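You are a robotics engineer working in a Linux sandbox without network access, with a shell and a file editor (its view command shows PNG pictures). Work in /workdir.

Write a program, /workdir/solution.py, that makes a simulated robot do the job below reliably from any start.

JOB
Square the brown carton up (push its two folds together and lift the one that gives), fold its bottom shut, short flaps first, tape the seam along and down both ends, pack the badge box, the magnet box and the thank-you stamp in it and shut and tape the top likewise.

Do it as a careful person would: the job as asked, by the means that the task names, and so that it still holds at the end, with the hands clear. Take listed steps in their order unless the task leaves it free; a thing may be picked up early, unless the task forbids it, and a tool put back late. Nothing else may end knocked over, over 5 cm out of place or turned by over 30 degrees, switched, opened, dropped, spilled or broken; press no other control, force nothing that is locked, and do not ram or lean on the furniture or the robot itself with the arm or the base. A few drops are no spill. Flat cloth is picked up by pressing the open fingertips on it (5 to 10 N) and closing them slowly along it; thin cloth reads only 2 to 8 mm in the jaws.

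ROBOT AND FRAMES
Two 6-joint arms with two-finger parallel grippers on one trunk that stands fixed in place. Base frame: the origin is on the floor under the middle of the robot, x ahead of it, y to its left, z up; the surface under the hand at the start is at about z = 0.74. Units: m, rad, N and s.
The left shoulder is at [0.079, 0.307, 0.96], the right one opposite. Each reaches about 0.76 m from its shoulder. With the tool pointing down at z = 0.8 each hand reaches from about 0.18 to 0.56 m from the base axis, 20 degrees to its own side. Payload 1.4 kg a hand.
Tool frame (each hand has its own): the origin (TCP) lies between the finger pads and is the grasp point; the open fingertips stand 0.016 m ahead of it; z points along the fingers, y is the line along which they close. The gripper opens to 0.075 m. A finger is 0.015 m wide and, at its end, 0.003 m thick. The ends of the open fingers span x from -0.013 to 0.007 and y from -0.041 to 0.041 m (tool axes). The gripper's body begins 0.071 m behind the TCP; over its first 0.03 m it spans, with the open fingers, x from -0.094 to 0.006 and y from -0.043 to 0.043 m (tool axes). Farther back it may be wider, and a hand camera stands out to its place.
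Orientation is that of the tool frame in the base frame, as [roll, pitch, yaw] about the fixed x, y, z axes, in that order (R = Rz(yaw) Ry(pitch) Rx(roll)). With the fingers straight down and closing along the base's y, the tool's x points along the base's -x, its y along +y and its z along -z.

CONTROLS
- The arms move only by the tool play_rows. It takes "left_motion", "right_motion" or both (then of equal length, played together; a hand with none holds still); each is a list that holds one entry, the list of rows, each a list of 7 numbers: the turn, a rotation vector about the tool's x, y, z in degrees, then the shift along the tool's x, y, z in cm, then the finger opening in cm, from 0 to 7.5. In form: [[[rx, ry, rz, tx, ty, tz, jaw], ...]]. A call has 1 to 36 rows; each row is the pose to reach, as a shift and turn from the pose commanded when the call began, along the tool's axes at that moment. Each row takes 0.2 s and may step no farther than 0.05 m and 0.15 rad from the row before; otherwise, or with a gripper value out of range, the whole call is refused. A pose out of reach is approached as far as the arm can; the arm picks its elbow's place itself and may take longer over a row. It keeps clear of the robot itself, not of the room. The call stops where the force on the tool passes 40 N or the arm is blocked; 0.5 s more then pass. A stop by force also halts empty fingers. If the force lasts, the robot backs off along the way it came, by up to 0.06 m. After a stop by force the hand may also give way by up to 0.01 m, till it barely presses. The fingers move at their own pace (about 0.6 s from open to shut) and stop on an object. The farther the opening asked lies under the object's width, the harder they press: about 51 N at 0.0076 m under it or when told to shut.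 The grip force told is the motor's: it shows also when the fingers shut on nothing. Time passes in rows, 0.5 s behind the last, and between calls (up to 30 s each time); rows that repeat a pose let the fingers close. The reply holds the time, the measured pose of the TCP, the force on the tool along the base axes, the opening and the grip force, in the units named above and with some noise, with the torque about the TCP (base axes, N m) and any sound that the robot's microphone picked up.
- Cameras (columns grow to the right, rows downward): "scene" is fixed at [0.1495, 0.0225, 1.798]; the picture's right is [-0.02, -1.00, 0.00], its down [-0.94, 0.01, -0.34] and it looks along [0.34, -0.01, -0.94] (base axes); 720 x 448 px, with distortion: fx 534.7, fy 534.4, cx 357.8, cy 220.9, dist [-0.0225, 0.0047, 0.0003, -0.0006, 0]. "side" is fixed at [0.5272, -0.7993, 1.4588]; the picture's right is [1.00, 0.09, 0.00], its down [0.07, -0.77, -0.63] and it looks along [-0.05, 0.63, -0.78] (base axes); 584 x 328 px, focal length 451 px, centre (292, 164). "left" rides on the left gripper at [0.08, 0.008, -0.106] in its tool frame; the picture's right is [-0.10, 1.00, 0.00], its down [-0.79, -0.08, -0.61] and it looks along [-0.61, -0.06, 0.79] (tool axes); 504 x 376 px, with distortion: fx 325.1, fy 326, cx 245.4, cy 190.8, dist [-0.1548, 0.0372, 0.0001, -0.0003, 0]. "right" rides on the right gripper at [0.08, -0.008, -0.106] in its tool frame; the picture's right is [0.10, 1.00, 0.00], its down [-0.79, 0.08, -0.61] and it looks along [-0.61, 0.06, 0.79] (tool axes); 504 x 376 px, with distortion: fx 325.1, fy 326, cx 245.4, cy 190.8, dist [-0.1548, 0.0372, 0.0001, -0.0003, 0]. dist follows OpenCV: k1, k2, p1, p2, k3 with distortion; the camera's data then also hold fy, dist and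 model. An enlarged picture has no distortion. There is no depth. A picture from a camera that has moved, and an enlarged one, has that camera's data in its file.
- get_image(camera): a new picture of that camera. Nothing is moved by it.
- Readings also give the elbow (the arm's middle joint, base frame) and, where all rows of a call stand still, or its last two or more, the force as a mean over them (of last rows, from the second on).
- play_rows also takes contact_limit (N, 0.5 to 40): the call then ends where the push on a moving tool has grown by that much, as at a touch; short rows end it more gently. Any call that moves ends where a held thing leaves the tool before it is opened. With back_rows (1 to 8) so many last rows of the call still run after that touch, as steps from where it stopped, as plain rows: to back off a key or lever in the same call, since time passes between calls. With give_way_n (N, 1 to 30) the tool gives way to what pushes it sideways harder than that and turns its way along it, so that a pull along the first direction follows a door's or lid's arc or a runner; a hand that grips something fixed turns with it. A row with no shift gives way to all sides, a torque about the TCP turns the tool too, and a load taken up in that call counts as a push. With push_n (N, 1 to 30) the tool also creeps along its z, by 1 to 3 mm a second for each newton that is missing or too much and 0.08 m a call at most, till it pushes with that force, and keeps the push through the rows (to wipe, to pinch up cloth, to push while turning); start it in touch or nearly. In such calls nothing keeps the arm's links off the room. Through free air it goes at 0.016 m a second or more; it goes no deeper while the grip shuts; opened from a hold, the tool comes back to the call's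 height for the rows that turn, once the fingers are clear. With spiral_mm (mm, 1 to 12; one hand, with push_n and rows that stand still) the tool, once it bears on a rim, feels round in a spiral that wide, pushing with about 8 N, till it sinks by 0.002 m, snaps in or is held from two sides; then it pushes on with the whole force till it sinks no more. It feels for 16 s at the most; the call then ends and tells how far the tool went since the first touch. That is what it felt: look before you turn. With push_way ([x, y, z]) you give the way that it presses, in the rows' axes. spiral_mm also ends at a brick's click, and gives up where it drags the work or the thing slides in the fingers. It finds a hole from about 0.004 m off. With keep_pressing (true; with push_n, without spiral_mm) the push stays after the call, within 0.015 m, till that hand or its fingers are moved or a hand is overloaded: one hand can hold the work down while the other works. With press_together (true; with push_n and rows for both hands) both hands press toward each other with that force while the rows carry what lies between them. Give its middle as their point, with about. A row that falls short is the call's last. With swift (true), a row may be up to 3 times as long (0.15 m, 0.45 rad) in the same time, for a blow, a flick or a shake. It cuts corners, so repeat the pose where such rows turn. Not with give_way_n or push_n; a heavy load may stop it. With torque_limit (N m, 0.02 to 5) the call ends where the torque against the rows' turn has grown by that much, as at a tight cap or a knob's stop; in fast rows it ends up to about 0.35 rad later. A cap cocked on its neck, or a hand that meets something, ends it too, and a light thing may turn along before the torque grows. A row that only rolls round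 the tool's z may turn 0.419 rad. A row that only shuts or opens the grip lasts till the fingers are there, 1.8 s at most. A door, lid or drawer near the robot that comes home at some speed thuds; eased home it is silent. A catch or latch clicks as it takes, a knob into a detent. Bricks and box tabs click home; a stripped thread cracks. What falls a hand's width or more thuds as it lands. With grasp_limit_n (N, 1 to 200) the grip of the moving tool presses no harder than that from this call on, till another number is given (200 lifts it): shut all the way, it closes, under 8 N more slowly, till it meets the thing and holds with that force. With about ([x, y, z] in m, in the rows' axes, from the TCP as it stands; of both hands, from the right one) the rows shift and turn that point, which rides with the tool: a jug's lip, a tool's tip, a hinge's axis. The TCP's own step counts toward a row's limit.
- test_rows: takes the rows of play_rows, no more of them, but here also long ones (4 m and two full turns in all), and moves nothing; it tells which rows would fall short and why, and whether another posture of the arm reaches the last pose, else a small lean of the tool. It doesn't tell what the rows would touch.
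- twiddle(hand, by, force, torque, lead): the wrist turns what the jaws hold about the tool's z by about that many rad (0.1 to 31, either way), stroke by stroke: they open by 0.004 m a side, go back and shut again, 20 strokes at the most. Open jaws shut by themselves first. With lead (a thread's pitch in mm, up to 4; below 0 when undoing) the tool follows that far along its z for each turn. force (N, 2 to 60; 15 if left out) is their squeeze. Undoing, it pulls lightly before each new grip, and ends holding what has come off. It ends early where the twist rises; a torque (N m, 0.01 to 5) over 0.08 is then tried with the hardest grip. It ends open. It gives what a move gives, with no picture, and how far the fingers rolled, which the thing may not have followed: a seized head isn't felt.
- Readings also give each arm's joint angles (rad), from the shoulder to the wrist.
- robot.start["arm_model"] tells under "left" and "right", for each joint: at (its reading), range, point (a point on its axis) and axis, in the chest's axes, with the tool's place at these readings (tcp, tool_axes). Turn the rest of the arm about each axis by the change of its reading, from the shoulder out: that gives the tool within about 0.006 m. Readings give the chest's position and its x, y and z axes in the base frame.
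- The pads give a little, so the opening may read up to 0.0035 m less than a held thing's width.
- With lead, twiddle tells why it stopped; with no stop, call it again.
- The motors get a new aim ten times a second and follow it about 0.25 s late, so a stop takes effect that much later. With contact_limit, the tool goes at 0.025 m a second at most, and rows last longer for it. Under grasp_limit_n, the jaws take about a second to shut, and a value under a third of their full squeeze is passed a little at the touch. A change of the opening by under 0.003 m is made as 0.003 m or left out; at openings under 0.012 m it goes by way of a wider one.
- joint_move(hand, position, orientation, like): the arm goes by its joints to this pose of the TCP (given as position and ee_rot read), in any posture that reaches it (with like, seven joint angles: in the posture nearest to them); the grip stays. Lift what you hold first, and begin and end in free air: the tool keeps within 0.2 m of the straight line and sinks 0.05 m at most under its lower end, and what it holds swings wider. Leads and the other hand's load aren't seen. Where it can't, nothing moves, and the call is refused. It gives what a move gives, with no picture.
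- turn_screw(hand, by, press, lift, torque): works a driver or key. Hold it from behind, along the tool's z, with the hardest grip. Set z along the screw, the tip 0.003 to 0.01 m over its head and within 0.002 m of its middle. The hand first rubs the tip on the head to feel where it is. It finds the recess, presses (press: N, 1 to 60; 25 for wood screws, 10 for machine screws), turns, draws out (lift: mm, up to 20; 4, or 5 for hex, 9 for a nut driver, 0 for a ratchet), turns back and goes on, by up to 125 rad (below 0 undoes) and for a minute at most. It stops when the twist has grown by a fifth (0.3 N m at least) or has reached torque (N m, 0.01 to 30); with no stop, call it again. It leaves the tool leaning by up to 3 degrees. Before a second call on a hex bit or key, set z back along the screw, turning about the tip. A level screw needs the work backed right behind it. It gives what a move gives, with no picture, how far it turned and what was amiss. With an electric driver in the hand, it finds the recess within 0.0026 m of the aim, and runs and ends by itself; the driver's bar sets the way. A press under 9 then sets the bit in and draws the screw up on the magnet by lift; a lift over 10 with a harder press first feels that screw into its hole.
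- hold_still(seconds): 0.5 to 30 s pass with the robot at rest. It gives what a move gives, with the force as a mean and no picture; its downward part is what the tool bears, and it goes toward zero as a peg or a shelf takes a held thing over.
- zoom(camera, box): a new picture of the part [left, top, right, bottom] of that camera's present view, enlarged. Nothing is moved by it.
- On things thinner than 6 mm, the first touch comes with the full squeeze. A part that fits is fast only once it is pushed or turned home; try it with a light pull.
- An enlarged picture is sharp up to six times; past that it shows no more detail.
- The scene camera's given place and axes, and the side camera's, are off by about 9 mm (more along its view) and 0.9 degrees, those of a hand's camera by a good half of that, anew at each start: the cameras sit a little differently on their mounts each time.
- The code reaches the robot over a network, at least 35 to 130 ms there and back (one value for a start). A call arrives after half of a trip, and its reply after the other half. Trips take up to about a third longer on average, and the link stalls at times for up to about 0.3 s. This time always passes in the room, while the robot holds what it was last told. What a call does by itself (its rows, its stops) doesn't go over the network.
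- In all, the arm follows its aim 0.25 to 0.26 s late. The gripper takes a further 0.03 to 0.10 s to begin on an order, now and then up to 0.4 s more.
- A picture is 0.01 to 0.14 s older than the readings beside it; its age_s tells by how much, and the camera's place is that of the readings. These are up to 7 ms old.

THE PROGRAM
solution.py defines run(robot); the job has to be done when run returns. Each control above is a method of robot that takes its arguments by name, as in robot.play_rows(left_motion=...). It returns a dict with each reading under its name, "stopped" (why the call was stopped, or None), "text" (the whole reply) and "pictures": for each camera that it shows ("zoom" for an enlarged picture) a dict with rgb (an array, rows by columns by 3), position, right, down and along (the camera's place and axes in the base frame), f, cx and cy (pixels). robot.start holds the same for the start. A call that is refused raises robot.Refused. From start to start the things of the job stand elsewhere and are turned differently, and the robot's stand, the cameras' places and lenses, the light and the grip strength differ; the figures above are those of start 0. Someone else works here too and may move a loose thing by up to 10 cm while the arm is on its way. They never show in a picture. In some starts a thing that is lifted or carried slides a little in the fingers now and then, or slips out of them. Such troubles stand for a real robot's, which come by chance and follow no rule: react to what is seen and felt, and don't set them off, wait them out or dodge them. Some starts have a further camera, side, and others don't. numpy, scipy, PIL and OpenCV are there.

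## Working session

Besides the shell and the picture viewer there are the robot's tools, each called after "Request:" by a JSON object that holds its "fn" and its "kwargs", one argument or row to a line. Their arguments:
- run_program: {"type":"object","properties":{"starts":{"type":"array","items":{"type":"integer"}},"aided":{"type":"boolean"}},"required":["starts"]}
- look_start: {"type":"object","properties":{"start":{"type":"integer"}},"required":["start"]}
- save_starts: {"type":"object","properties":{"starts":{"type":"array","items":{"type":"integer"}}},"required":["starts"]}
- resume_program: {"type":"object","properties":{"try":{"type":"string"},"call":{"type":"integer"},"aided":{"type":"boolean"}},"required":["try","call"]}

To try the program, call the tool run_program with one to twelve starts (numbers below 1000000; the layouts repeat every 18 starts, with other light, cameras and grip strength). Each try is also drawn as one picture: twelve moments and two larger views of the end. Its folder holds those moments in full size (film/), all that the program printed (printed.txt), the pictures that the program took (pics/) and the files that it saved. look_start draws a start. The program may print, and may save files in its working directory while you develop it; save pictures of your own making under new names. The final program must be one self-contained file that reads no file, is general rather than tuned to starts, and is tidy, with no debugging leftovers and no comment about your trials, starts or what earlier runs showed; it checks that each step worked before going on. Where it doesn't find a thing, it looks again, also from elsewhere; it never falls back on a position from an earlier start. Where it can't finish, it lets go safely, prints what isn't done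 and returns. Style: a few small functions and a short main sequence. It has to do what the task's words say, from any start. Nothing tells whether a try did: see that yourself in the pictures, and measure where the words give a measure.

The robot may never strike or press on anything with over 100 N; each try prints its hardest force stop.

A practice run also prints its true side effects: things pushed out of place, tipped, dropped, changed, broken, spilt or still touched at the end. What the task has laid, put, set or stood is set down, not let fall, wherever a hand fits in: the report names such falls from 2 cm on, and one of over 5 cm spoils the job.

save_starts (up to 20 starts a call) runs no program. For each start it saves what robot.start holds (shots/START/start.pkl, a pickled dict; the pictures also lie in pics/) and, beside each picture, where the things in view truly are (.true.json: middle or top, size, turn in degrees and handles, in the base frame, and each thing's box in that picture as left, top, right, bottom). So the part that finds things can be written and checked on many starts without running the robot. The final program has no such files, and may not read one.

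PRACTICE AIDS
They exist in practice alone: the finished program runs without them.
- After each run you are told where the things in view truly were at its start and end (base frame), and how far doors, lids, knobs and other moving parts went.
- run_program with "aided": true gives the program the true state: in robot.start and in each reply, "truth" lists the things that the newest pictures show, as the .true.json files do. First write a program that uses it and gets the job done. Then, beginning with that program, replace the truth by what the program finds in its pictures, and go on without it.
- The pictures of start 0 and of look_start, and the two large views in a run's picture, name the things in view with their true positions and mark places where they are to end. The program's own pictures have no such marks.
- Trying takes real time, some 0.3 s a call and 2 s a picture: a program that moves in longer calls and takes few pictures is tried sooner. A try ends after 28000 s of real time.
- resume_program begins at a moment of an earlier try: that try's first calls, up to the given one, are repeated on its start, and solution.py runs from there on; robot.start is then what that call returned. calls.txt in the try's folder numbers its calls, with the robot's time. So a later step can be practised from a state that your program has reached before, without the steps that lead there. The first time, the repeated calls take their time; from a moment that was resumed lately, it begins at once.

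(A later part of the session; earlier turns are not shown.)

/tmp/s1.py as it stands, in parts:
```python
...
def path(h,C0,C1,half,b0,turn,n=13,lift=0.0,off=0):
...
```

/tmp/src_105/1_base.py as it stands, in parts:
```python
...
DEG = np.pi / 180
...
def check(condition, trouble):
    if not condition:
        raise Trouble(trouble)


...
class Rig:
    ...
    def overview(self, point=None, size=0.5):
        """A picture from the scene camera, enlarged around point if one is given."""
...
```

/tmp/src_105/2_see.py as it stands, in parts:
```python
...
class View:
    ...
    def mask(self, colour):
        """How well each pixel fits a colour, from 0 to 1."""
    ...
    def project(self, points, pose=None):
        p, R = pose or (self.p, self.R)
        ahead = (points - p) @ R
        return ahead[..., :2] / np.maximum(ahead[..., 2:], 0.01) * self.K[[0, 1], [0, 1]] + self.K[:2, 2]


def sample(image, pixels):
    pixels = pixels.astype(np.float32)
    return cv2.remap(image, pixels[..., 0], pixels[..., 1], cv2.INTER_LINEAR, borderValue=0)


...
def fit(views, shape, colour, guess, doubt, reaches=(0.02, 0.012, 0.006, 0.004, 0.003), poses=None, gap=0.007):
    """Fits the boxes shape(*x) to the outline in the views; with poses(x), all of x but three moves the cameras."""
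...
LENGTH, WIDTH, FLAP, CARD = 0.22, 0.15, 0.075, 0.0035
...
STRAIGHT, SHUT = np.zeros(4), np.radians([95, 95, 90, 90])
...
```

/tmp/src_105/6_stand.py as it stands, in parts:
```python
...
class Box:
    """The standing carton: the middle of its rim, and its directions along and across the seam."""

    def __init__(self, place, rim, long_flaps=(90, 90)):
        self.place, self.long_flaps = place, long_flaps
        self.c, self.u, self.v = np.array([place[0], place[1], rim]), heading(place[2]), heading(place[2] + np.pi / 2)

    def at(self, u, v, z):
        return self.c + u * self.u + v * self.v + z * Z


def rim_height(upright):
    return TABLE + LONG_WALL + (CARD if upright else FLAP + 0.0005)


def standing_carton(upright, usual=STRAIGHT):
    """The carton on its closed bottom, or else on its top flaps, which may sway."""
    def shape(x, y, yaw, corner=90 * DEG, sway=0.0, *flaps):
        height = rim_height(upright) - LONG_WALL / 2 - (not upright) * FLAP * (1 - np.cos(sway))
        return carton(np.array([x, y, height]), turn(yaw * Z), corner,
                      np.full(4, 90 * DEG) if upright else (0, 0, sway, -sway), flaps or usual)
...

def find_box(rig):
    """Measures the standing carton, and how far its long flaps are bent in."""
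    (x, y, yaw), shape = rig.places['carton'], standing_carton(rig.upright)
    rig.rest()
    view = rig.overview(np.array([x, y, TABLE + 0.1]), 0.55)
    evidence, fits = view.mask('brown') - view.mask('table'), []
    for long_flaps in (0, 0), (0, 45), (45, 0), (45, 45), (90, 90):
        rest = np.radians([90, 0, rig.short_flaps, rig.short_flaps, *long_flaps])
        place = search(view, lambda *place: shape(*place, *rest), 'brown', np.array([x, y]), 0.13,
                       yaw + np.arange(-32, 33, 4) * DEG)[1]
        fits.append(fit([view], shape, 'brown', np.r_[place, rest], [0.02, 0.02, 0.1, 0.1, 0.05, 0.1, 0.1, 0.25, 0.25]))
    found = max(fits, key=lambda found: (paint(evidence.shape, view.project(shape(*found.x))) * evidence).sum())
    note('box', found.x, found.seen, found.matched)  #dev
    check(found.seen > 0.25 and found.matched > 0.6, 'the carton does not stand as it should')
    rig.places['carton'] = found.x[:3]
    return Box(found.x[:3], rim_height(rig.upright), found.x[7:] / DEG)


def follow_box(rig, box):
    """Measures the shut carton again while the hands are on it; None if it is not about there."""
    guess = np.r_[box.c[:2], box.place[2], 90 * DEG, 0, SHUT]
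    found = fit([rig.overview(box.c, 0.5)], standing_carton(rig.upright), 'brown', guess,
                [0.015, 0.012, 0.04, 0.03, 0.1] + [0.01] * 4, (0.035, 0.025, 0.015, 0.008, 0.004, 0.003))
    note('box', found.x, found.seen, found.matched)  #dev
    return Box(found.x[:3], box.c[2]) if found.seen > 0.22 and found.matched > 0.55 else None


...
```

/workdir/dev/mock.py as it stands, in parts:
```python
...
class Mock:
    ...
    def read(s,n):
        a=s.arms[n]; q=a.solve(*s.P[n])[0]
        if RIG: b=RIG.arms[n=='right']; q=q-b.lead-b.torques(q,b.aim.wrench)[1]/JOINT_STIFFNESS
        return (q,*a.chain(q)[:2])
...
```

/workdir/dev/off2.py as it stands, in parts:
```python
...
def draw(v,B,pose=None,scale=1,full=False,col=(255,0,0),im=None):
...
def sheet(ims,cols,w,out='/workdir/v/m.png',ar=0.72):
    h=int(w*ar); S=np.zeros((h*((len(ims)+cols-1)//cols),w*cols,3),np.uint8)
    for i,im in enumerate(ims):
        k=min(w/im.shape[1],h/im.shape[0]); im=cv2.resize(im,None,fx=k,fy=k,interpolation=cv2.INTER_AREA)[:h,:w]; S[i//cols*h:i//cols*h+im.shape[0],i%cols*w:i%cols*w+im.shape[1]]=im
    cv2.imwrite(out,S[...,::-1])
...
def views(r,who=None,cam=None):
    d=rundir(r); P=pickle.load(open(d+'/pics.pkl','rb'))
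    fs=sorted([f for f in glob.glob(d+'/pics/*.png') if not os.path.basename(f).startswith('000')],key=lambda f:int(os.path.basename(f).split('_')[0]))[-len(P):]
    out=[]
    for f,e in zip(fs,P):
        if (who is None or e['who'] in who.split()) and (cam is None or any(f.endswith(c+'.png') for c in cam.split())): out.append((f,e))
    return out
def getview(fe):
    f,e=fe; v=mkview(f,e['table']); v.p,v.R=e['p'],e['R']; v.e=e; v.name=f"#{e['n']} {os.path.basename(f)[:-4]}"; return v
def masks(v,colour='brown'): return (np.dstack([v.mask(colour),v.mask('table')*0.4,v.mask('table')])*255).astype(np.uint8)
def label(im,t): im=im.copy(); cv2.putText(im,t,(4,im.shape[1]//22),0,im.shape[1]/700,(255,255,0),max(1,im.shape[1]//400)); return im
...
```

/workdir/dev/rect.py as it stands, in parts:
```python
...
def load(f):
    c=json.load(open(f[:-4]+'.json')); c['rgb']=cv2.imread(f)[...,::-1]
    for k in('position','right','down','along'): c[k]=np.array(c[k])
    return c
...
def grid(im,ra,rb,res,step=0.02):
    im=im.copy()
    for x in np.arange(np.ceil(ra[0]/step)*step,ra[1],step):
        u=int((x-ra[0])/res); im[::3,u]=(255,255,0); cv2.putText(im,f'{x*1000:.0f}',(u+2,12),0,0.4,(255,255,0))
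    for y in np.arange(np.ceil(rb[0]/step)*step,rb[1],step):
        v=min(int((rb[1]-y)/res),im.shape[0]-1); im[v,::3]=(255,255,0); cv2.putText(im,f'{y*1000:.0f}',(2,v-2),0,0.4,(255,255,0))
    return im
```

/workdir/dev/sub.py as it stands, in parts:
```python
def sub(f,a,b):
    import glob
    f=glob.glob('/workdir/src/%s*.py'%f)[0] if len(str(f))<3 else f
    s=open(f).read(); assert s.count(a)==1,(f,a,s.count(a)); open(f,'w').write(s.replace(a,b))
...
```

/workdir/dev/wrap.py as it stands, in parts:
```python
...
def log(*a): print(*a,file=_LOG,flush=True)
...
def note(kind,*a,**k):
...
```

```bash
cd /workdir && cat > /tmp/a.py <<'E'
exec(open('/workdir/dev/off2.py').read())
V={e['n']:(f,e) for f,e in views('105:23','find_box')}
ims=[]
sh=standing_carton(True)
for n,x in ((382,[.388,-.051,20,93,0,95,95,46,2]),(404,[.389,-.045,19,92,0,95,95,54,46])):
    v=getview(V[n]); x=np.array(x,float); x[2:]*=DEG
    print(v.rgb.shape,v.p)
    h,w=v.rgb.shape[:2]; c=(slice(h//5,4*h//5),slice(w//5,4*w//5))
    ims+=[v.rgb[c],draw(v,sh(*x),full=True)[c],masks(v)[c]]
sheet(ims,3,520,ar=1)
E
python3 /tmp/a.py
```

```text
(450, 720, 3) [0.258 0.064 1.829]
(450, 720, 3) [0.258 0.064 1.829]
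```

View /workdir/v/m.png

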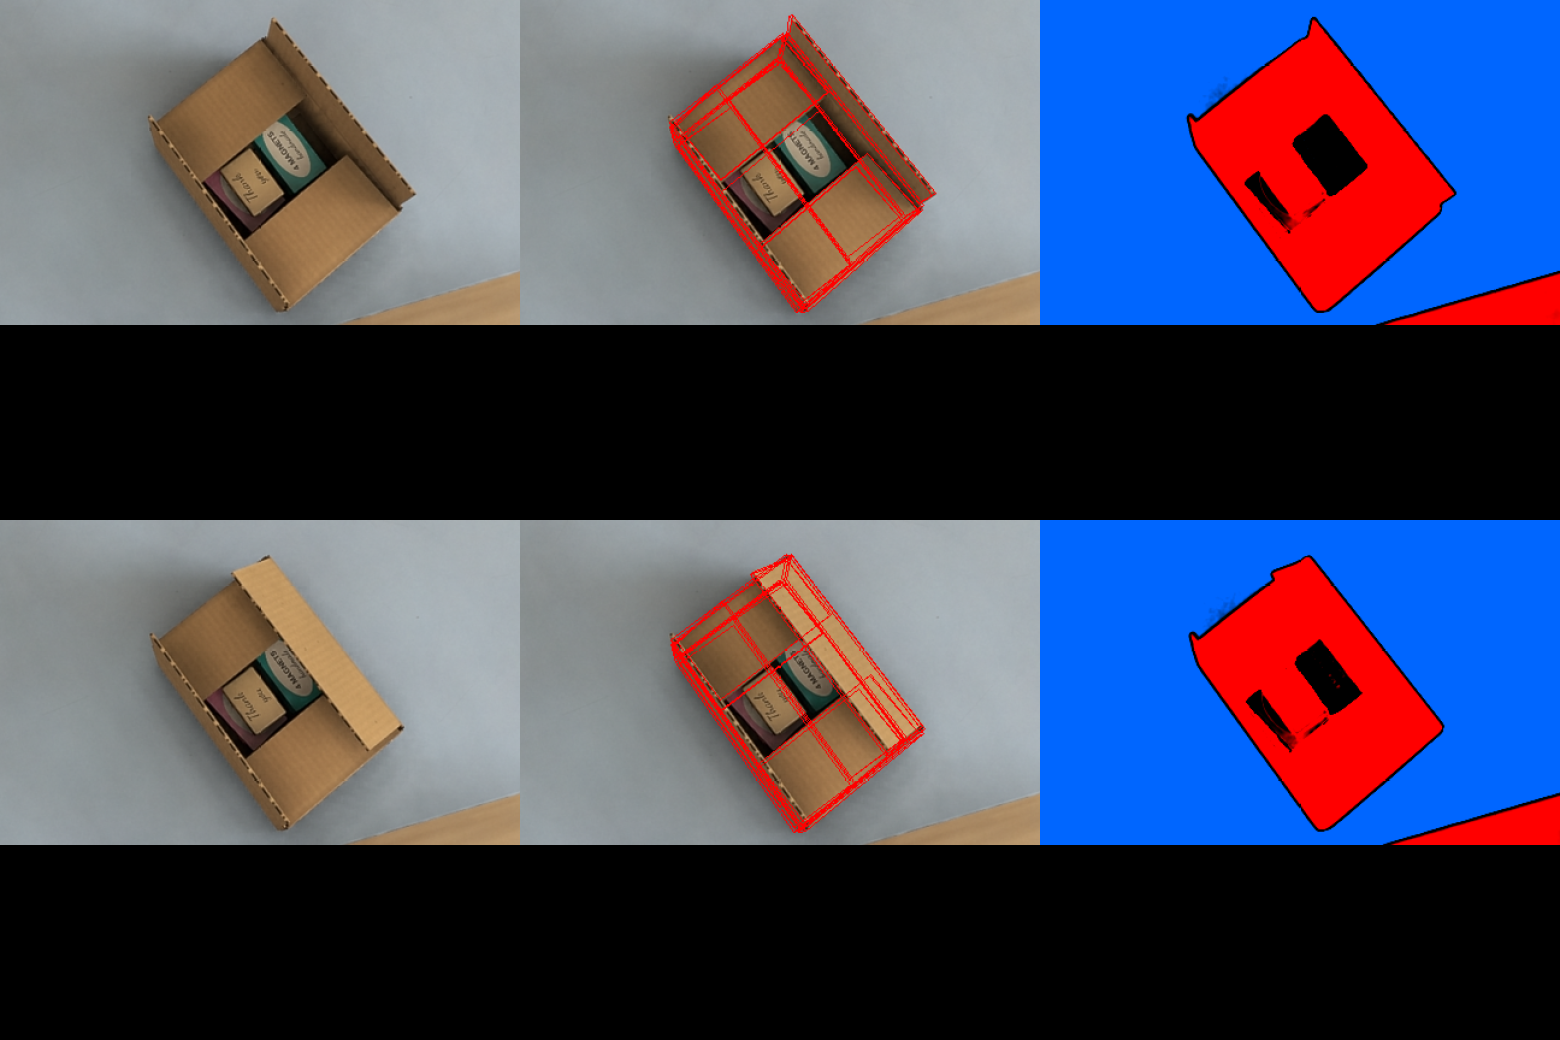

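```bash
cd /workdir && cat dev/boxerr.py; cat > dev/flapdata.py <<'E'
exec(open('/workdir/dev/off2.py').read())
import re
out=[]
for d in sorted(glob.glob('/workdir/runs/*_start*')):
    r,st=os.path.basename(d).split('_start')
    if int(r)<60 or not os.path.exists(d+'/pics.pkl') or not os.path.exists(d+'/log.txt'): continue
    L=open(d+'/log.txt').read().split('\n'); B={}
    for i,l in enumerate(L[:-1]):
        m=re.match(r'#(\d+) pic scene (find_box|follow_box)',l)
        k=re.match(r'  box \[(.*?)\] \[(.*?)\] (\S+) (\S+) true C\[(.*?)\] el(\S+) az(\S+) W\S+ B(\S+) T(\S+)',L[i+1])
        if m and k and '?' not in k[8]+k[9]: B[int(m[1])]=(m[2],k)
    if not B: continue
    try: V=views(f'{int(r)}:{st}','find_box follow_box')
    except Exception as e: continue
    for f,e in V:
        if e['n'] in B and f.endswith('zoom.png'):
            who,k=B[e['n']]; up=float(k[6])>0
            x=np.r_[np.array(k[1].split(),float)/1000,np.array(k[2].split(),float)*DEG]
            fl=np.array((k[9] if up else k[8]).split('/'),float)
            out.append(dict(run=f'{int(r)}:{st}',n=e['n'],who=who,f=f,e={kk:e[kk] for kk in('p','R','table','n')},x=x,up=up,true=fl,seen=float(k[3]),C=np.array(k[5].split(),float)/1000))
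pickle.dump(out,open('/workdir/dev/flaps.pkl','wb')); print(len(out),len({o['run'].split(':')[1] for o in out}),sum(o['who']=='find_box' for o in out))
for o in out:
    if o['who']=='find_box' and len(o['x'])==9:
        t=o['true'][2:]; m=o['x'][7:]/DEG
        if min(np.abs(m-t).max(),np.abs(m-t[::-1]).max())>16: print(o['run'],o['n'],t,m)
E
python3 dev/flapdata.py | tail -40
```

```text
import re,sys,glob,numpy as np
who=sys.argv[1]; R=[]
for f in sorted(sum((glob.glob('runs/%03d_start*/log.txt'%int(r)) for r in sys.argv[2:]),[])):
    L=open(f).read().split('\n')
    for a,l in zip(L,L[1:]):
        m=re.match(r'  box \[(.*?)\] \[(.*?)\] (\S+) (\S+) true C\[(.*?)\] el\S+ az(\S+)',l)
        if m and who in a:
            p=np.array(m[1].split(),float); y=float(m[2].split()[0]); C=np.array(m[5].split(),float)
            R.append((float(m[4]),float(m[3]),*(p-C[:2]),y-float(m[6]),f[5:-8],a.split()[0]))
R.sort(); print(len(R))
for r in R[:14]: print(r)
print('worst')
for r in sorted(R,key=lambda r:-np.hypot(r[2],r[3])-2*abs(r[4]))[:8]: print(r)
99:14 310 [1. 1.] [45.  3.]
99:14 319 [1. 1.] [45.  3.]
99:14 329 [-1.  1.] [45.  3.]
99:14 339 [-1.  1.] [45.  3.]
99:14 449 [36. 45.] [90. 90.]
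99:14 528 [54. 52.] [11. 57.]
99:14 538 [54. 52.] [16. 57.]
99:14 559 [45. 52.] [16. 57.]
99:14 579 [43. 52.] [14. 57.]
99:14 610 [43. 52.] [18. 57.]
99:14 685 [90. 90.] [15. 65.]
99:15 457 [-1.  1.] [ 0. 38.]
99:15 475 [-1.  0.] [ 0. 39.]
99:15 484 [-1.  0.] [ 0. 39.]
99:15 630 [90. 91.] [75. 68.]
99:15 722 [90. 91.] [72. 67.]
99:16 157 [ 0. -6.] [ 2. 45.]
102:14 449 [0. 0.] [41. -6.]
102:14 454 [0. 0.] [43. -5.]
102:14 459 [0. 0.] [43. -5.]
105:20 195 [46. 46.] [90. 87.]
105:20 196 [46. 46.] [90. 87.]
105:20 205 [46. 46.] [90. 88.]
105:20 530 [90. 90.] [55. 64.]
105:21 339 [0. 0.] [45.  0.]
105:21 388 [-1.  0.] [45.  0.]
105:21 539 [90. 90.] [67. 76.]
105:23 349 [ 1. -1.] [45.  2.]
105:23 380 [ 0. -1.] [45.  2.]
105:23 382 [ 0. -1.] [46.  2.]
105:23 392 [ 0. -1.] [53.  2.]
105:23 404 [ 0. 43.] [54. 46.]
105:23 405 [ 0. 43.] [54. 46.]
105:23 415 [ 0. 43.] [53. 46.]
105:23 479 [ 0. 53.] [52. 60.]
105:23 489 [ 0. 53.] [52. 60.]
105:23 553 [ 0. 53.] [54. 58.]
105:23 562 [ 0. 53.] [54. 58.]
105:23 572 [ 0. 53.] [54. 59.]
105:23 623 [-1. 54.] [90. 90.]
```

```bash
cd /workdir && python3 dev/flapdata.py | head -1; cat > /tmp/a.py <<'E'
exec(open('/workdir/dev/off2.py').read())
D=[o for o in pickle.load(open('/workdir/dev/flaps.pkl','rb')) if o['who']=='find_box' and len(o['x'])==9]
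import collections
print(collections.Counter(o['run'].split(':')[1] for o in D))
by={}
for o in D:
    if 35<o['true'][2]<60 and abs(o['true'][3])<10 or 35<o['true'][3]<60 and abs(o['true'][2])<10: by[(o['run'].split(':')[1])]=o
ims=[]
for k,o in list(by.items())[:20]:
    v=getview((o['f'],o['e'])); c=v.project(np.r_[o['x'][:2],rim_height(o['up'])]).astype(int)
    ims.append(label(v.rgb[max(c[1]-130,0):c[1]+130,c[0]-130:c[0]+130],o['run']))
sheet(ims,5,320,ar=1)
E
python3 /tmp/a.py
```

```text
871 24 662
Counter({'5': 59, '2': 46, '12': 45, '14': 41, '0': 40, '3': 34, '6': 34, '8': 32, '13': 32, '15': 31, '23': 30, '11': 27, '21': 25, '10': 24, '18': 24, '19': 24, '20': 24, '22': 22, '17': 20, '1': 19, '7': 9, '9': 9, '4': 6, '16': 5})
```

View /workdir/v/m.png

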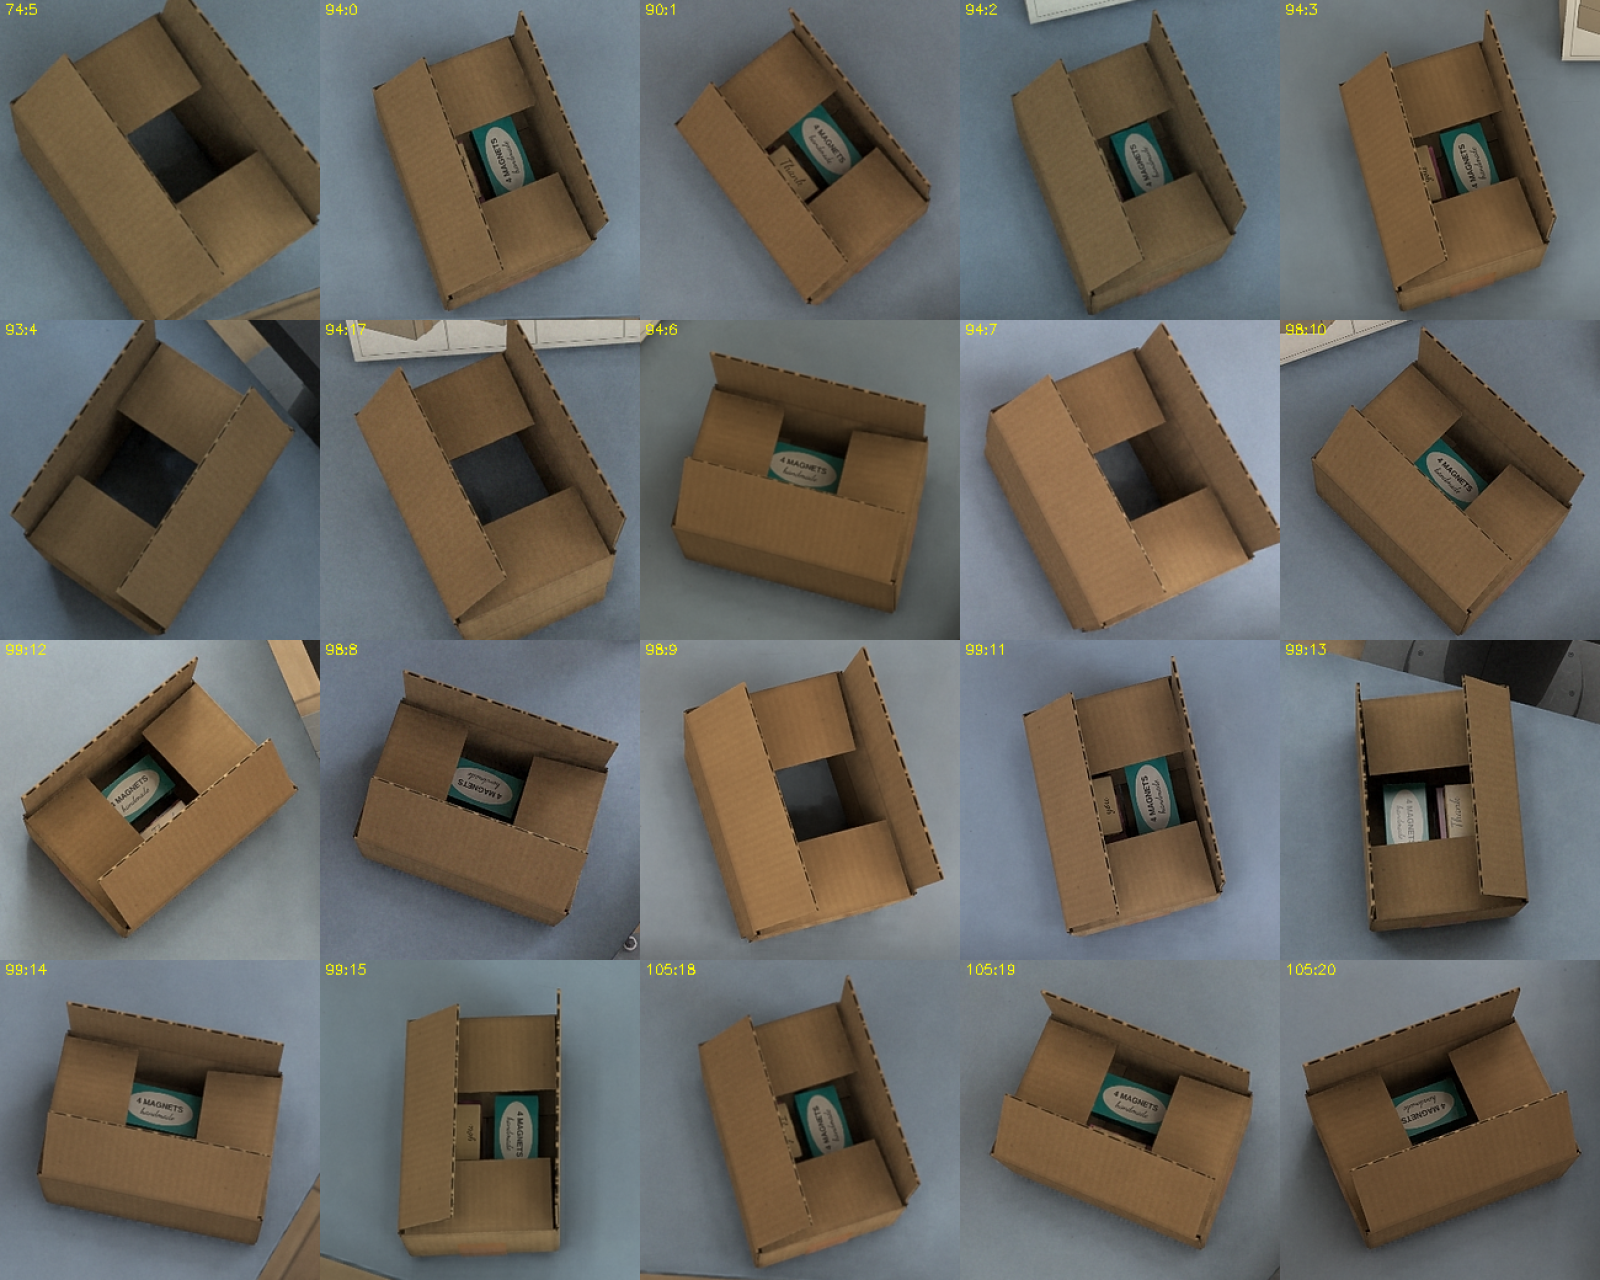

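```bash
cd /workdir && cat > /tmp/a.py <<'E'
exec(open('/workdir/dev/off2.py').read())
D=[o for o in pickle.load(open('/workdir/dev/flaps.pkl','rb')) if o['who']=='find_box' and len(o['x'])==9]
def prof(view,box,side,s1=1.5,s2=6,dil=5):
    angles=np.arange(-25,91)
    u,a=np.meshgrid(np.arange(-0.1,0.1,0.001),angles*DEG)
    pts=box.at(u[...,None],side*((WIDTH+CARD)/2-FLAP*np.sin(a[...,None])),FLAP*np.cos(a[...,None]))
    L=np.log(sample(view.light,view.project(pts))+1)
    d=np.abs(L-cv2.blur(L,(19,1)))
    return angles,np.median(cv2.dilate(d,np.ones((dil,1))),1)
R=[]
for o in D:
    v=getview((o['f'],o['e'])); box=Box(o['x'][:3],rim_height(o['up']))
    r=[]
    for side in(1,-1):
        A,p=prof(v,box,side); i=p.argmax(); other=p[np.abs(A-A[i])>14].max()
        r.append((A[i],p[i],other))
    R.append((o,np.array(r)))
pickle.dump(R,open('/tmp/R.pkl','wb'))
E
time python3 /tmp/a.py; cat > /tmp/b.py <<'E'
import pickle,numpy as np
np.set_printoptions(precision=3,suppress=True)
R=pickle.load(open('/tmp/R.pkl','rb')); E=[];bad=0;S=[]
for o,r in R:
    t=o['true'][2:]; m=r[:,0]
    if np.abs(m-t[::-1]).max()<np.abs(m-t).max(): t=t[::-1]
    if t.min()>80: S.append(r[:,1]); continue
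    e=m-t
    if np.abs(e).max()>10: bad+=1; print(o['run'],o['n'],t,r.ravel(),np.round(o['x'][7:]*57.3), np.round(1000*(o['x'][:2]-o['C'][:2])))
    else: E+= [(tt,ee,a,b) for tt,ee,a,b in zip(t,e,r[:,1],r[:,2])]
E=np.array(E); print(len(R),bad)
for lo,hi in((-20,15),(15,60),(60,95)):
    k=(E[:,0]>lo)&(E[:,0]<=hi); print(lo,hi,k.sum(),'err',np.percentile(E[k,1],[0,5,50,95,100]),'score',np.percentile(E[k,2],[0,5,50]),'ratio',np.percentile(E[k,2]/E[k,3],[0,1,5,50]))
print('shut',np.percentile(S,[0,50,95,100]))
E
python3 /tmp/b.py
```

```text
66:5 311 [48. 53.] [-10.      0.032   0.031  29.      0.029   0.029] [91. 90.] [54.  9.]
67:5 243 [46. 46.] [11.     0.062  0.053 87.     0.022  0.022] [43. 46.] [ 0. -2.]
76:5 186 [46. 46.] [13.     0.053  0.038 58.     0.024  0.022] [43. 45.] [ 0. -3.]
88:5 362 [0. 0.] [53.     0.085  0.023 -3.     0.176  0.043] [1. 0.] [ 0. -2.]
88:5 364 [0. 0.] [52.     0.091  0.025 44.     0.199  0.031] [1. 0.] [ 0. -2.]
88:5 393 [43. 46.] [ 6.     0.062  0.044 79.     0.071  0.025] [42. 45.] [-1. -2.]
90:0 309 [14. 53.] [ 8.     0.033  0.026 70.     0.027  0.025] [90. 90.] [46.  6.]
90:0 327 [14. 53.] [ 5.     0.055  0.03  76.     0.037  0.037] [90. 90.] [-3. 34.]
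90:0 361 [19. 53.] [ 6.     0.039  0.039 11.     0.036  0.028] [90. 90.] [-31. -26.]
94:6 618 [54. 49.] [83.     0.068  0.066 51.     0.242  0.05 ] [90. 90.] [ 0. -1.]
94:6 709 [54. 50.] [79.     0.066  0.063 52.     0.25   0.064] [45. 52.] [ 9. 11.]
94:6 719 [54. 50.] [83.     0.061  0.058 52.     0.235  0.04 ] [47. 52.] [0. 0.]
94:6 733 [54. 50.] [82.     0.063  0.062 51.     0.237  0.044] [47. 52.] [0. 0.]
94:6 742 [54. 50.] [83.     0.064  0.061 51.     0.235  0.043] [46. 52.] [0. 0.]
94:6 826 [54. 51.] [86.     0.075  0.074 50.     0.209  0.031] [48. 53.] [ 0. -1.]
99:16 157 [-6.  0.] [ 2.     0.312  0.034 11.     0.042  0.026] [ 2. 45.] [-52.  17.]
99:16 158 [-6.  0.] [-23.      0.042   0.034   4.      0.206   0.045] [0. 1.] [-19. -41.]
99:16 163 [-6.  0.] [-23.      0.042   0.034   4.      0.21    0.039] [0. 1.] [-19. -41.]
99:16 168 [-6.  0.] [-23.      0.037   0.035   4.      0.2     0.04 ] [0. 1.] [-19. -41.]
99:16 173 [-6.  0.] [-20.      0.037   0.034   4.      0.19    0.037] [0. 1.] [-19. -42.]
102:14 449 [0. 0.] [40.     0.065  0.054 80.     0.049  0.032] [41. -6.] [-48. -87.]
102:14 454 [0. 0.] [40.     0.071  0.054 82.     0.05   0.041] [43. -5.] [-48. -89.]
102:14 459 [0. 0.] [41.     0.071  0.056 87.     0.052  0.04 ] [43. -5.] [-48. -88.]
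105:23 623 [-1. 54.] [ 7.     0.105  0.078 10.     0.026  0.024] [90. 90.] [  9. -40.]
662 24
-20 15 687 err [-3. -2.  0.  3.  4.] score [0.156 0.189 0.254] ratio [2.128 2.35  2.866 5.021]
15 60 421 err [-2.  1.  2.  4.  8.] score [0.045 0.105 0.193] ratio [1.033 1.397 3.831 7.235]
real	0m15.142s
user	0m13.592s
sys	0m0.239s
Traceback (most recent call last):
  File "/tmp/b.py", line 13, in <module>
    k=(E[:,0]>lo)&(E[:,0]<=hi); print(lo,hi,k.sum(),'err',np.percentile(E[k,1],[0,5,50,95,100]),'score',np.percentile(E[k,2],[0,5,50]),'ratio',np.percentile(E[k,2]/E[k,3],[0,1,5,50]))
                                                          ~~~~~~~~~~~~~^^^^^^^^^^^^^^^^^^^^^^^^
IndexError: index -1 is out of bounds for axis 0 with size 0
```

```bash
cd /workdir && cat > /tmp/a.py <<'E'
exec(open('/workdir/dev/off2.py').read())
D=pickle.load(open('/workdir/dev/flaps.pkl','rb'))
def prof(view,box,side,u0):
    angles=np.arange(-25,80)
    u,a=np.meshgrid(np.arange(u0,0.1,0.001),angles*DEG)
    pts=box.at(u[...,None],side*((WIDTH+CARD)/2-FLAP*np.sin(a[...,None])),FLAP*np.cos(a[...,None]))
    L=np.log(sample(view.light,view.project(pts))+1)
    d=np.abs(L-cv2.blur(L,(19,1)))
    return angles,np.median(cv2.dilate(d,np.ones((5,1))),1)
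for who,u0 in(('find_box',-0.1),('follow_box',0.0),('follow_box',0.025)):
  S=[]
  for o in D:
    if o['who']!=who: continue
    t=o['true'][2:]
    if who=='find_box' and t.min()<80: continue
    v=getview((o['f'],o['e'])); box=Box(o['x'][:3],rim_height(o['up']))
    if who=='follow_box':
        L=open(os.path.dirname(os.path.dirname(o['f']))+'/log.txt').read().split('\n')
        i=[i for i,l in enumerate(L) if l.startswith(f"#{o['n']} pic")][0]
        if 'hold_flaps' not in L[i-1]: continue
    r=[]
    for side in(1,-1):
        A,p=prof(v,box,side,u0); i=p.argmax(); r.append((round(float(p[i]),3),int(A[i])))
    S.append((max(r),o['run'],o['n'],t.tolist()))
  S.sort(reverse=True); print(who,u0,len(S)); 
  for s in S[:12]: print('  ',s)
  print('  open:',[s for s in S[12:] if min(s[3])<75])
E
time python3 /tmp/a.py
```

```text
find_box -0.1 84
   ((0.223, 0), '81:5', 271, [90.0, 90.0])
   ((0.05, 68), '98:8', 628, [90.0, 90.0])
   ((0.045, 68), '98:8', 621, [90.0, 90.0])
   ((0.043, 69), '98:8', 480, [91.0, 90.0])
   ((0.043, 68), '98:8', 552, [90.0, 90.0])
   ((0.042, 69), '98:8', 559, [90.0, 90.0])
   ((0.04, 69), '98:8', 487, [91.0, 90.0])
   ((0.038, 74), '98:8', 542, [90.0, 90.0])
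   ((0.037, -3), '98:12', 369, [90.0, 90.0])
   ((0.032, -12), '98:8', 612, [90.0, 90.0])
   ((0.032, -19), '98:8', 472, [91.0, 90.0])
   ((0.031, -2), '99:12', 293, [90.0, 90.0])
  open: []
follow_box 0.0 81
   ((0.346, 51), '98:12', 205, [90.0, 49.0])
   ((0.313, 20), '90:0', 217, [90.0, 19.0])
   ((0.274, 47), '94:6', 519, [90.0, 45.0])
   ((0.266, 51), '94:6', 629, [90.0, 50.0])
   ((0.261, 54), '99:14', 467, [90.0, 51.0])
   ((0.261, -7), '105:23', 497, [-6.0, 90.0])
   ((0.259, 50), '94:6', 746, [90.0, 51.0])
   ((0.259, -8), '105:23', 423, [-7.0, 90.0])
   ((0.242, -8), '105:23', 580, [-6.0, 90.0])
   ((0.233, 51), '94:0', 541, [90.0, 48.0])
   ((0.227, 51), '99:12', 442, [90.0, 52.0])
   ((0.225, 49), '94:2', 577, [90.0, 47.0])
  open: [((0.223, 55), '99:13', 450, [91.0, 52.0]), ((0.102, 4), '90:0', 331, [90.0, 14.0]), ((0.054, 55), '94:2', 648, [62.0, 43.0])]
follow_box 0.025 81
   ((0.258, 50), '98:12', 205, [90.0, 49.0])
   ((0.256, 16), '90:0', 217, [90.0, 19.0])
   ((0.253, 46), '94:6', 519, [90.0, 45.0])
   ((0.252, 54), '99:14', 467, [90.0, 51.0])
   ((0.251, -8), '105:23', 423, [-7.0, 90.0])
   ((0.247, -7), '105:23', 497, [-6.0, 90.0])
   ((0.238, 51), '94:6', 746, [90.0, 51.0])
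   ((0.23, -8), '105:23', 580, [-6.0, 90.0])
   ((0.214, 50), '94:6', 629, [90.0, 50.0])
   ((0.213, 51), '99:12', 442, [90.0, 52.0])
   ((0.212, 50), '94:0', 541, [90.0, 48.0])
   ((0.202, 55), '99:13', 450, [91.0, 52.0])
  open: [((0.193, 47), '94:2', 577, [90.0, 47.0]), ((0.13, -4), '90:0', 331, [90.0, 14.0]), ((0.023, 30), '94:2', 648, [62.0, 43.0])]
real	0m10.231s
user	0m9.690s
sys	0m0.223s
```

```bash
cd /workdir && cat > /tmp/a.py <<'E'
exec(open('/workdir/dev/off2.py').read())
D=pickle.load(open('/workdir/dev/flaps.pkl','rb'))
def prof(view,box,side,u0,u1):
    angles=np.arange(-25,80)
    u,a=np.meshgrid(np.arange(u0,u1,0.001),angles*DEG)
    pts=box.at(u[...,None],side*((WIDTH+CARD)/2-FLAP*np.sin(a[...,None])),FLAP*np.cos(a[...,None]))
    L=np.log(sample(view.light,view.project(pts))+1)
    d=np.abs(L-cv2.blur(L,(19,1)))
    return angles,np.median(cv2.dilate(d,np.ones((5,1))),1)
for first,u0,u1 in((1,0.0,0.1),(1,0.02,0.1),(1,-0.1,0.1),(0,-0.1,0.1),(0,-0.1,0)):
  S=[]
  for o in D:
    if o['who']!='follow_box': continue
    t=o['true'][2:]
    v=getview((o['f'],o['e'])); box=Box(o['x'][:3],rim_height(o['up']))
    L=open(os.path.dirname(os.path.dirname(o['f']))+'/log.txt').read().split('\n')
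    i=[i for i,l in enumerate(L) if l.startswith(f"#{o['n']} pic")][0]
    if ('hold_flaps' in L[i-1])!=first: continue
    r=[]
    for side in(1,-1):
        A,p=prof(v,box,side,u0,u1); i=p.argmax(); r.append((round(float(p[i]),3),int(A[i])))
    S.append((max(r),o['run'],o['n'],t.tolist()))
  S.sort(reverse=True); print(first,u0,u1,len(S)); 
  print('  shut:',[s[:3] for s in S if min(s[3])>=80][:6])
  print('  open:',[s for s in S if min(s[3])<75][-4:])
E
time python3 /tmp/a.py
```

```text
1 0.0 0.1 81
  shut: [((0.124, 45), '99:15', 648), ((0.122, 63), '105:22', 225), ((0.122, 52), '98:10', 228), ((0.112, 40), '98:8', 636), ((0.111, 40), '98:8', 567), ((0.104, 34), '99:15', 546)]
  open: [((0.225, 49), '94:2', 577, [90.0, 47.0]), ((0.223, 55), '99:13', 450, [91.0, 52.0]), ((0.102, 4), '90:0', 331, [90.0, 14.0]), ((0.054, 55), '94:2', 648, [62.0, 43.0])]
1 0.02 0.1 81
  shut: [((0.097, 47), '99:15', 648), ((0.094, 62), '99:15', 546), ((0.085, 45), '98:10', 444), ((0.085, -18), '90:17', 272), ((0.083, 63), '98:10', 228), ((0.082, -14), '94:17', 310)]
  open: [((0.218, 51), '99:12', 442, [90.0, 52.0]), ((0.2, 47), '94:2', 577, [90.0, 47.0]), ((0.127, 2), '90:0', 331, [90.0, 14.0]), ((0.024, 30), '94:2', 648, [62.0, 43.0])]
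1 -0.1 0.1 81
  shut: [((0.137, 39), '99:15', 648), ((0.136, 35), '99:15', 546), ((0.129, 22), '99:11', 570), ((0.124, 21), '99:11', 475), ((0.116, 46), '94:3', 544), ((0.109, 14), '98:8', 495)]
  open: [((0.195, -4), '105:23', 423, [-7.0, 90.0]), ((0.159, 48), '94:2', 577, [90.0, 47.0]), ((0.109, 5), '90:0', 331, [90.0, 14.0]), ((0.055, 58), '94:2', 648, [62.0, 43.0])]
0 -0.1 0.1 128
  shut: [((0.239, 0), '105:23', 231), ((0.231, 53), '99:13', 645), ((0.231, 13), '99:13', 254), ((0.226, -13), '99:12', 502), ((0.223, 51), '99:13', 749), ((0.223, -15), '99:12', 244)]
  open: [((0.133, -17), '94:0', 589, [91.0, 42.0]), ((0.089, -23), '105:23', 609, [-1.0, 54.0]), ((0.058, 1), '90:2', 247, [42.0, 90.0]), ((0.044, 53), '66:5', 282, [59.0, 53.0])]
0 -0.1 0 128
  shut: [((0.39, 13), '99:13', 254), ((0.334, 13), '99:13', 560), ((0.333, 11), '99:13', 749), ((0.327, -13), '99:12', 244), ((0.326, 14), '99:13', 645), ((0.308, -17), '98:12', 319)]
  open: [((0.148, 71), '94:6', 671, [90.0, 44.0]), ((0.087, 58), '66:5', 282, [59.0, 53.0]), ((0.066, 56), '94:0', 605, [91.0, 42.0]), ((0.061, 39), '94:0', 480, [90.0, 38.0])]
real	0m18.606s
user	0m18.439s
sys	0m0.368s
```

```bash
cd /workdir && sed -i 's|    d=np.abs(L-cv2.blur(L,(19,1)))|    d=np.abs(L-cv2.blur(L,(19,1)))*(cv2.blur(sample(view.mask("brown"),view.project(pts)),(19,1))>0.8)|' /tmp/a.py && python3 /tmp/a.py
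```

```text
1 0.0 0.1 81
  shut: [((0.061, 65), '98:10', 228), ((0.056, 77), '105:20', 213), ((0.053, 69), '105:20', 458), ((0.047, 70), '98:8', 431), ((0.045, 65), '99:15', 546), ((0.043, 77), '94:0', 673)]
  open: [((0.167, -7), '105:23', 423, [-7.0, 90.0]), ((0.164, -7), '105:23', 580, [-6.0, 90.0]), ((0.05, 74), '90:0', 331, [90.0, 14.0]), ((0.013, 19), '94:2', 648, [62.0, 43.0])]
1 0.02 0.1 81
  shut: [((0.069, 65), '98:10', 228), ((0.059, 65), '99:15', 546), ((0.058, 69), '98:8', 431), ((0.054, 65), '98:10', 444), ((0.053, 77), '105:20', 213), ((0.052, 69), '105:20', 458)]
  open: [((0.142, -7), '105:23', 423, [-7.0, 90.0]), ((0.138, -7), '105:23', 580, [-6.0, 90.0]), ((0.05, 72), '90:0', 331, [90.0, 14.0]), ((0.0, -25), '94:2', 648, [62.0, 43.0])]
1 -0.1 0.1 81
  shut: [((0.03, 77), '99:13', 532), ((0.027, -7), '98:8', 223), ((0.026, 77), '94:0', 673), ((0.023, -9), '105:20', 213), ((0.022, 42), '90:17', 300), ((0.022, 0), '90:2', 308)]
  open: [((0.133, -4), '105:23', 580, [-6.0, 90.0]), ((0.077, 46), '94:2', 577, [90.0, 47.0]), ((0.031, 73), '90:0', 331, [90.0, 14.0]), ((0.022, 14), '94:2', 648, [62.0, 43.0])]
0 -0.1 0.1 128
  shut: [((0.055, 62), '98:10', 471), ((0.046, 74), '105:22', 457), ((0.042, 63), '105:20', 489), ((0.041, 77), '98:10', 257), ((0.04, 76), '105:22', 249), ((0.036, 71), '98:8', 250)]
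  open: [((0.018, 63), '66:5', 270, [73.0, 53.0]), ((0.017, -24), '105:23', 609, [-1.0, 54.0]), ((0.016, 12), '99:13', 482, [91.0, 47.0]), ((0.009, 51), '66:5', 282, [59.0, 53.0])]
0 -0.1 0 128
  shut: [((0.062, 77), '105:20', 238), ((0.058, 64), '105:20', 489), ((0.058, 61), '98:10', 471), ((0.052, 49), '99:13', 268), ((0.051, 71), '98:8', 250), ((0.051, 71), '105:22', 457)]
  open: [((0.019, -1), '98:12', 228, [91.0, 44.0]), ((0.015, -20), '105:23', 526, [0.0, 91.0]), ((0.013, 11), '99:13', 482, [91.0, 47.0]), ((0.007, -22), '105:23', 609, [-1.0, 54.0])]
```

```bash
cd /workdir && cat dev/sub.py && python3 - <<'E'
exec(open('dev/sub.py').read())
sub(6,'''def find_box(rig):
''','''def raised_flaps(view, box, start=-0.1):
    """Each long flap's angle, going by the dashes of corrugation on its edge; NaN where it lies too flat for that."""
    angles, found = np.arange(-25, 80), []
    u, angle = (grid[..., None] for grid in np.meshgrid(np.arange(start, 0.1, 0.001), angles * DEG))
    for side in (1, -1):
        pixels = view.project(box.at(u, side * ((WIDTH + CARD) / 2 - FLAP * np.sin(angle)), FLAP * np.cos(angle)))
        light, card = np.log(sample(view.light, pixels) + 1), cv2.blur(sample(view.mask('brown'), pixels), (19, 1)) > 0.7
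        dashes = np.median(cv2.dilate(card * np.abs(light - cv2.blur(light, (19, 1))), np.ones((5, 1))), 1)
        found.append(angles[dashes.argmax()] if dashes.max() > 0.1 else np.nan)
    return np.array(found)


def find_box(rig):
''')
sub(6,'''    return Box(found.x[:3], rim_height(rig.upright), found.x[7:] / DEG)
''','''    box = Box(found.x[:3], rim_height(rig.upright))
    raised = raised_flaps(view, box)
    box.long_flaps = np.where(np.isnan(raised), np.maximum(found.x[7:] / DEG, 45), raised)
    note('flaps', raised)  #dev
    return box
''')
sub(6,'''    def __init__(self, place, rim, long_flaps=(90, 90)):
        self.place, self.long_flaps = place, long_flaps
''','''    def __init__(self, place, rim):
        self.place, self.long_flaps = place, (90, 90)
''')
sub(6,'''    guess = np.r_[box.c[:2], box.place[2], 90 * DEG, 0, SHUT]
    found = fit([rig.overview(box.c, 0.5)], standing_carton(rig.upright), 'brown', guess,
''','''    view, guess = rig.overview(box.c, 0.5), np.r_[box.c[:2], box.place[2], 90 * DEG, 0, SHUT]
    found = fit([view], standing_carton(rig.upright), 'brown', guess,
''')
sub(6,'''    return Box(found.x[:3], box.c[2]) if found.seen > 0.22 and found.matched > 0.55 else None
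''','''    if found.seen < 0.22 or found.matched < 0.55:
        return None
    box = Box(found.x[:3], box.c[2])
    check(np.isnan(raised_flaps(view, box, 0)).all(), 'a long flap is not shut')
    return box
''')
E
grep -n "Box(" src/* | cut -c1-150
cat > /tmp/a.py <<'E'
exec(open('/workdir/dev/off2.py').read())
src=open('/workdir/src/6_stand.py').read(); a=src.index('def raised_flaps'); b=src.index('def find_box')
exec(src[a:b].replace("angles[dashes.argmax()] if dashes.max() > 0.1 else np.nan","(angles[dashes.argmax()],dashes.max())"))
D=pickle.load(open('/workdir/dev/flaps.pkl','rb')); E=[]
for o in D:
    if o['who']!='find_box' or o['run'] in('88:5','81:5','102:14','99:16','90:0','66:5'): continue
    v=getview((o['f'],o['e'])); box=Box(o['x'][:3],rim_height(o['up'])); r=raised_flaps(v,box); t=o['true'][2:]; m=r[:,0]
    if np.abs(m-t[::-1])@r[:,1]<np.abs(m-t)@r[:,1]: t=t[::-1]
    for k in(0,1):
        E.append((t[k],*r[k]))
        if r[k,1]>0.1 and abs(m[k]-t[k])>9 or t[k]<30 and r[k,1]<0.13: print(o['run'],o['n'],t[k],r[k])
E=np.array(E)
for lo,hi in((-20,15),(15,60),(60,99)):
    k=(E[:,0]>lo)&(E[:,0]<=hi); print(lo,hi,k.sum(),'score',np.percentile(E[k,2],[0,1,5,50,100]))
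E
python3 /tmp/a.py
```

```text
def sub(f,a,b):
    import glob
    f=glob.glob('/workdir/src/%s*.py'%f)[0] if len(str(f))<3 else f
    s=open(f).read(); assert s.count(a)==1,(f,a,s.count(a)); open(f,'w').write(s.replace(a,b))
def cutsub(f,a,b,new):
    import glob
    f=glob.glob('/workdir/src/%s*.py'%f)[0] if len(str(f))<3 else f
    s=open(f).read(); assert s.count(a)==1,(f,a,s.count(a)); i=s.index(a); j=s.index(b,i+1) if b else len(s); open(f,'w').write(s[:i]+new+s[j:])
src/6_stand.py:61:    box = Box(found.x[:3], rim_height(rig.upright))
src/6_stand.py:76:    box = Box(found.x[:3], box.c[2])
src/6_stand.py:90:        hinge = Box(goal, rim_height(False)).at(0, -(WIDTH + CARD) / 2, lift)
src/8_tape.py:59:        self.rig.travel({self.arm: self.over(Box([0.41, -0.25, 17 * DEG], 0.8), 0, 0, 48)}, hold=2)
90:1 462 0.0 [-1.     0.125]
99:11 383 -1.0 [0.    0.128]
99:11 393 -1.0 [0.    0.121]
105:23 623 -1.0 [30.     0.064]
-20 15 662 score [0.064 0.135 0.162 0.244 0.369]
15 60 432 score [0.014 0.033 0.09  0.186 0.388]
60 99 166 score [0.011 0.011 0.011 0.016 0.05 ]
```

```bash
cd /workdir && sed -i 's/(19, 1)) > 0.7$/(19, 1)) > 0.5/; s/dashes.max() > 0.1 else/dashes.max() > 0.095 else/' src/6_stand.py && sed -i 's/dashes.max() > 0.1 else/dashes.max() > 0.095 else/' /tmp/a.py && cat >> /tmp/a.py <<'E'
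S=[]
for o in D:
    if o['who']!='follow_box' or o['seen']<0.22: continue
    v=getview((o['f'],o['e'])); box=Box(o['x'][:3],rim_height(o['up'])); r=raised_flaps(v,box,0); S.append((round(r[:,1].max(),3),o['run'],o['n'],o['true'][2:].min()))
S.sort(reverse=True); print([s for s in S if s[3]>80][:6]); print([s for s in S if s[3]<80])
E
python3 /tmp/a.py
```

```text
105:23 623 -1.0 [10.     0.018]
-20 15 662 score [0.018 0.157 0.182 0.248 0.371]
15 60 432 score [0.019 0.048 0.091 0.19  0.388]
60 99 166 score [0.011 0.011 0.012 0.016 0.05 ]
[(np.float64(0.146), '90:2', 362, np.float64(88.0)), (np.float64(0.131), '98:8', 250, np.float64(90.0)), (np.float64(0.111), '105:23', 231, np.float64(90.0)), (np.float64(0.104), '105:22', 225, np.float64(90.0)), (np.float64(0.089), '98:10', 228, np.float64(90.0)), (np.float64(0.088), '90:1', 516, np.float64(90.0))]
[(np.float64(0.38), '98:12', 242, np.float64(44.0)), (np.float64(0.333), '98:12', 205, np.float64(49.0)), (np.float64(0.304), '90:0', 217, np.float64(19.0)), (np.float64(0.301), '90:0', 257, np.float64(18.0)), (np.float64(0.295), '99:14', 511, np.float64(46.0)), (np.float64(0.293), '94:0', 480, np.float64(38.0)), (np.float64(0.287), '94:6', 564, np.float64(41.0)), (np.float64(0.274), '94:6', 519, np.float64(45.0)), (np.float64(0.266), '94:6', 629, np.float64(50.0)), (np.float64(0.261), '99:14', 467, np.float64(51.0)), (np.float64(0.261), '105:23', 497, np.float64(-6.0)), (np.float64(0.26), '94:6', 671, np.float64(44.0)), (np.float64(0.259), '94:6', 791, np.float64(44.0)), (np.float64(0.259), '94:6', 746, np.float64(51.0)), (np.float64(0.249), '105:23', 423, np.float64(-7.0)), (np.float64(0.237), '94:0', 605, np.float64(42.0)), (np.float64(0.23), '94:0', 541, np.float64(48.0)), (np.float64(0.227), '99:13', 496, np.float64(47.0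)), (np.float64(0.227), '99:12', 442, np.float64(52.0)), (np.float64(0.223), '99:13', 450, np.float64(52.0)), (np.float64(0.223), '105:23', 580, np.float64(-6.0)), (np.float64(0.216), '94:2', 577, np.float64(47.0)), (np.float64(0.146), '99:13', 482, np.float64(47.0)), (np.float64(0.132), '94:6', 777, np.float64(44.0)), (np.float64(0.122), '94:6', 550, np.float64(41.0)), (np.float64(0.12), '94:6', 657, np.float64(44.0)), (np.float64(0.062), '99:14', 497, np.float64(48.0)), (np.float64(0.058), '98:12', 228, np.float64(44.0)), (np.float64(0.045), '94:0', 589, np.float64(42.0)), (np.float64(0.036), '94:0', 466, np.float64(38.0)), (np.float64(0.021), '90:0', 243, np.float64(18.0))]
```

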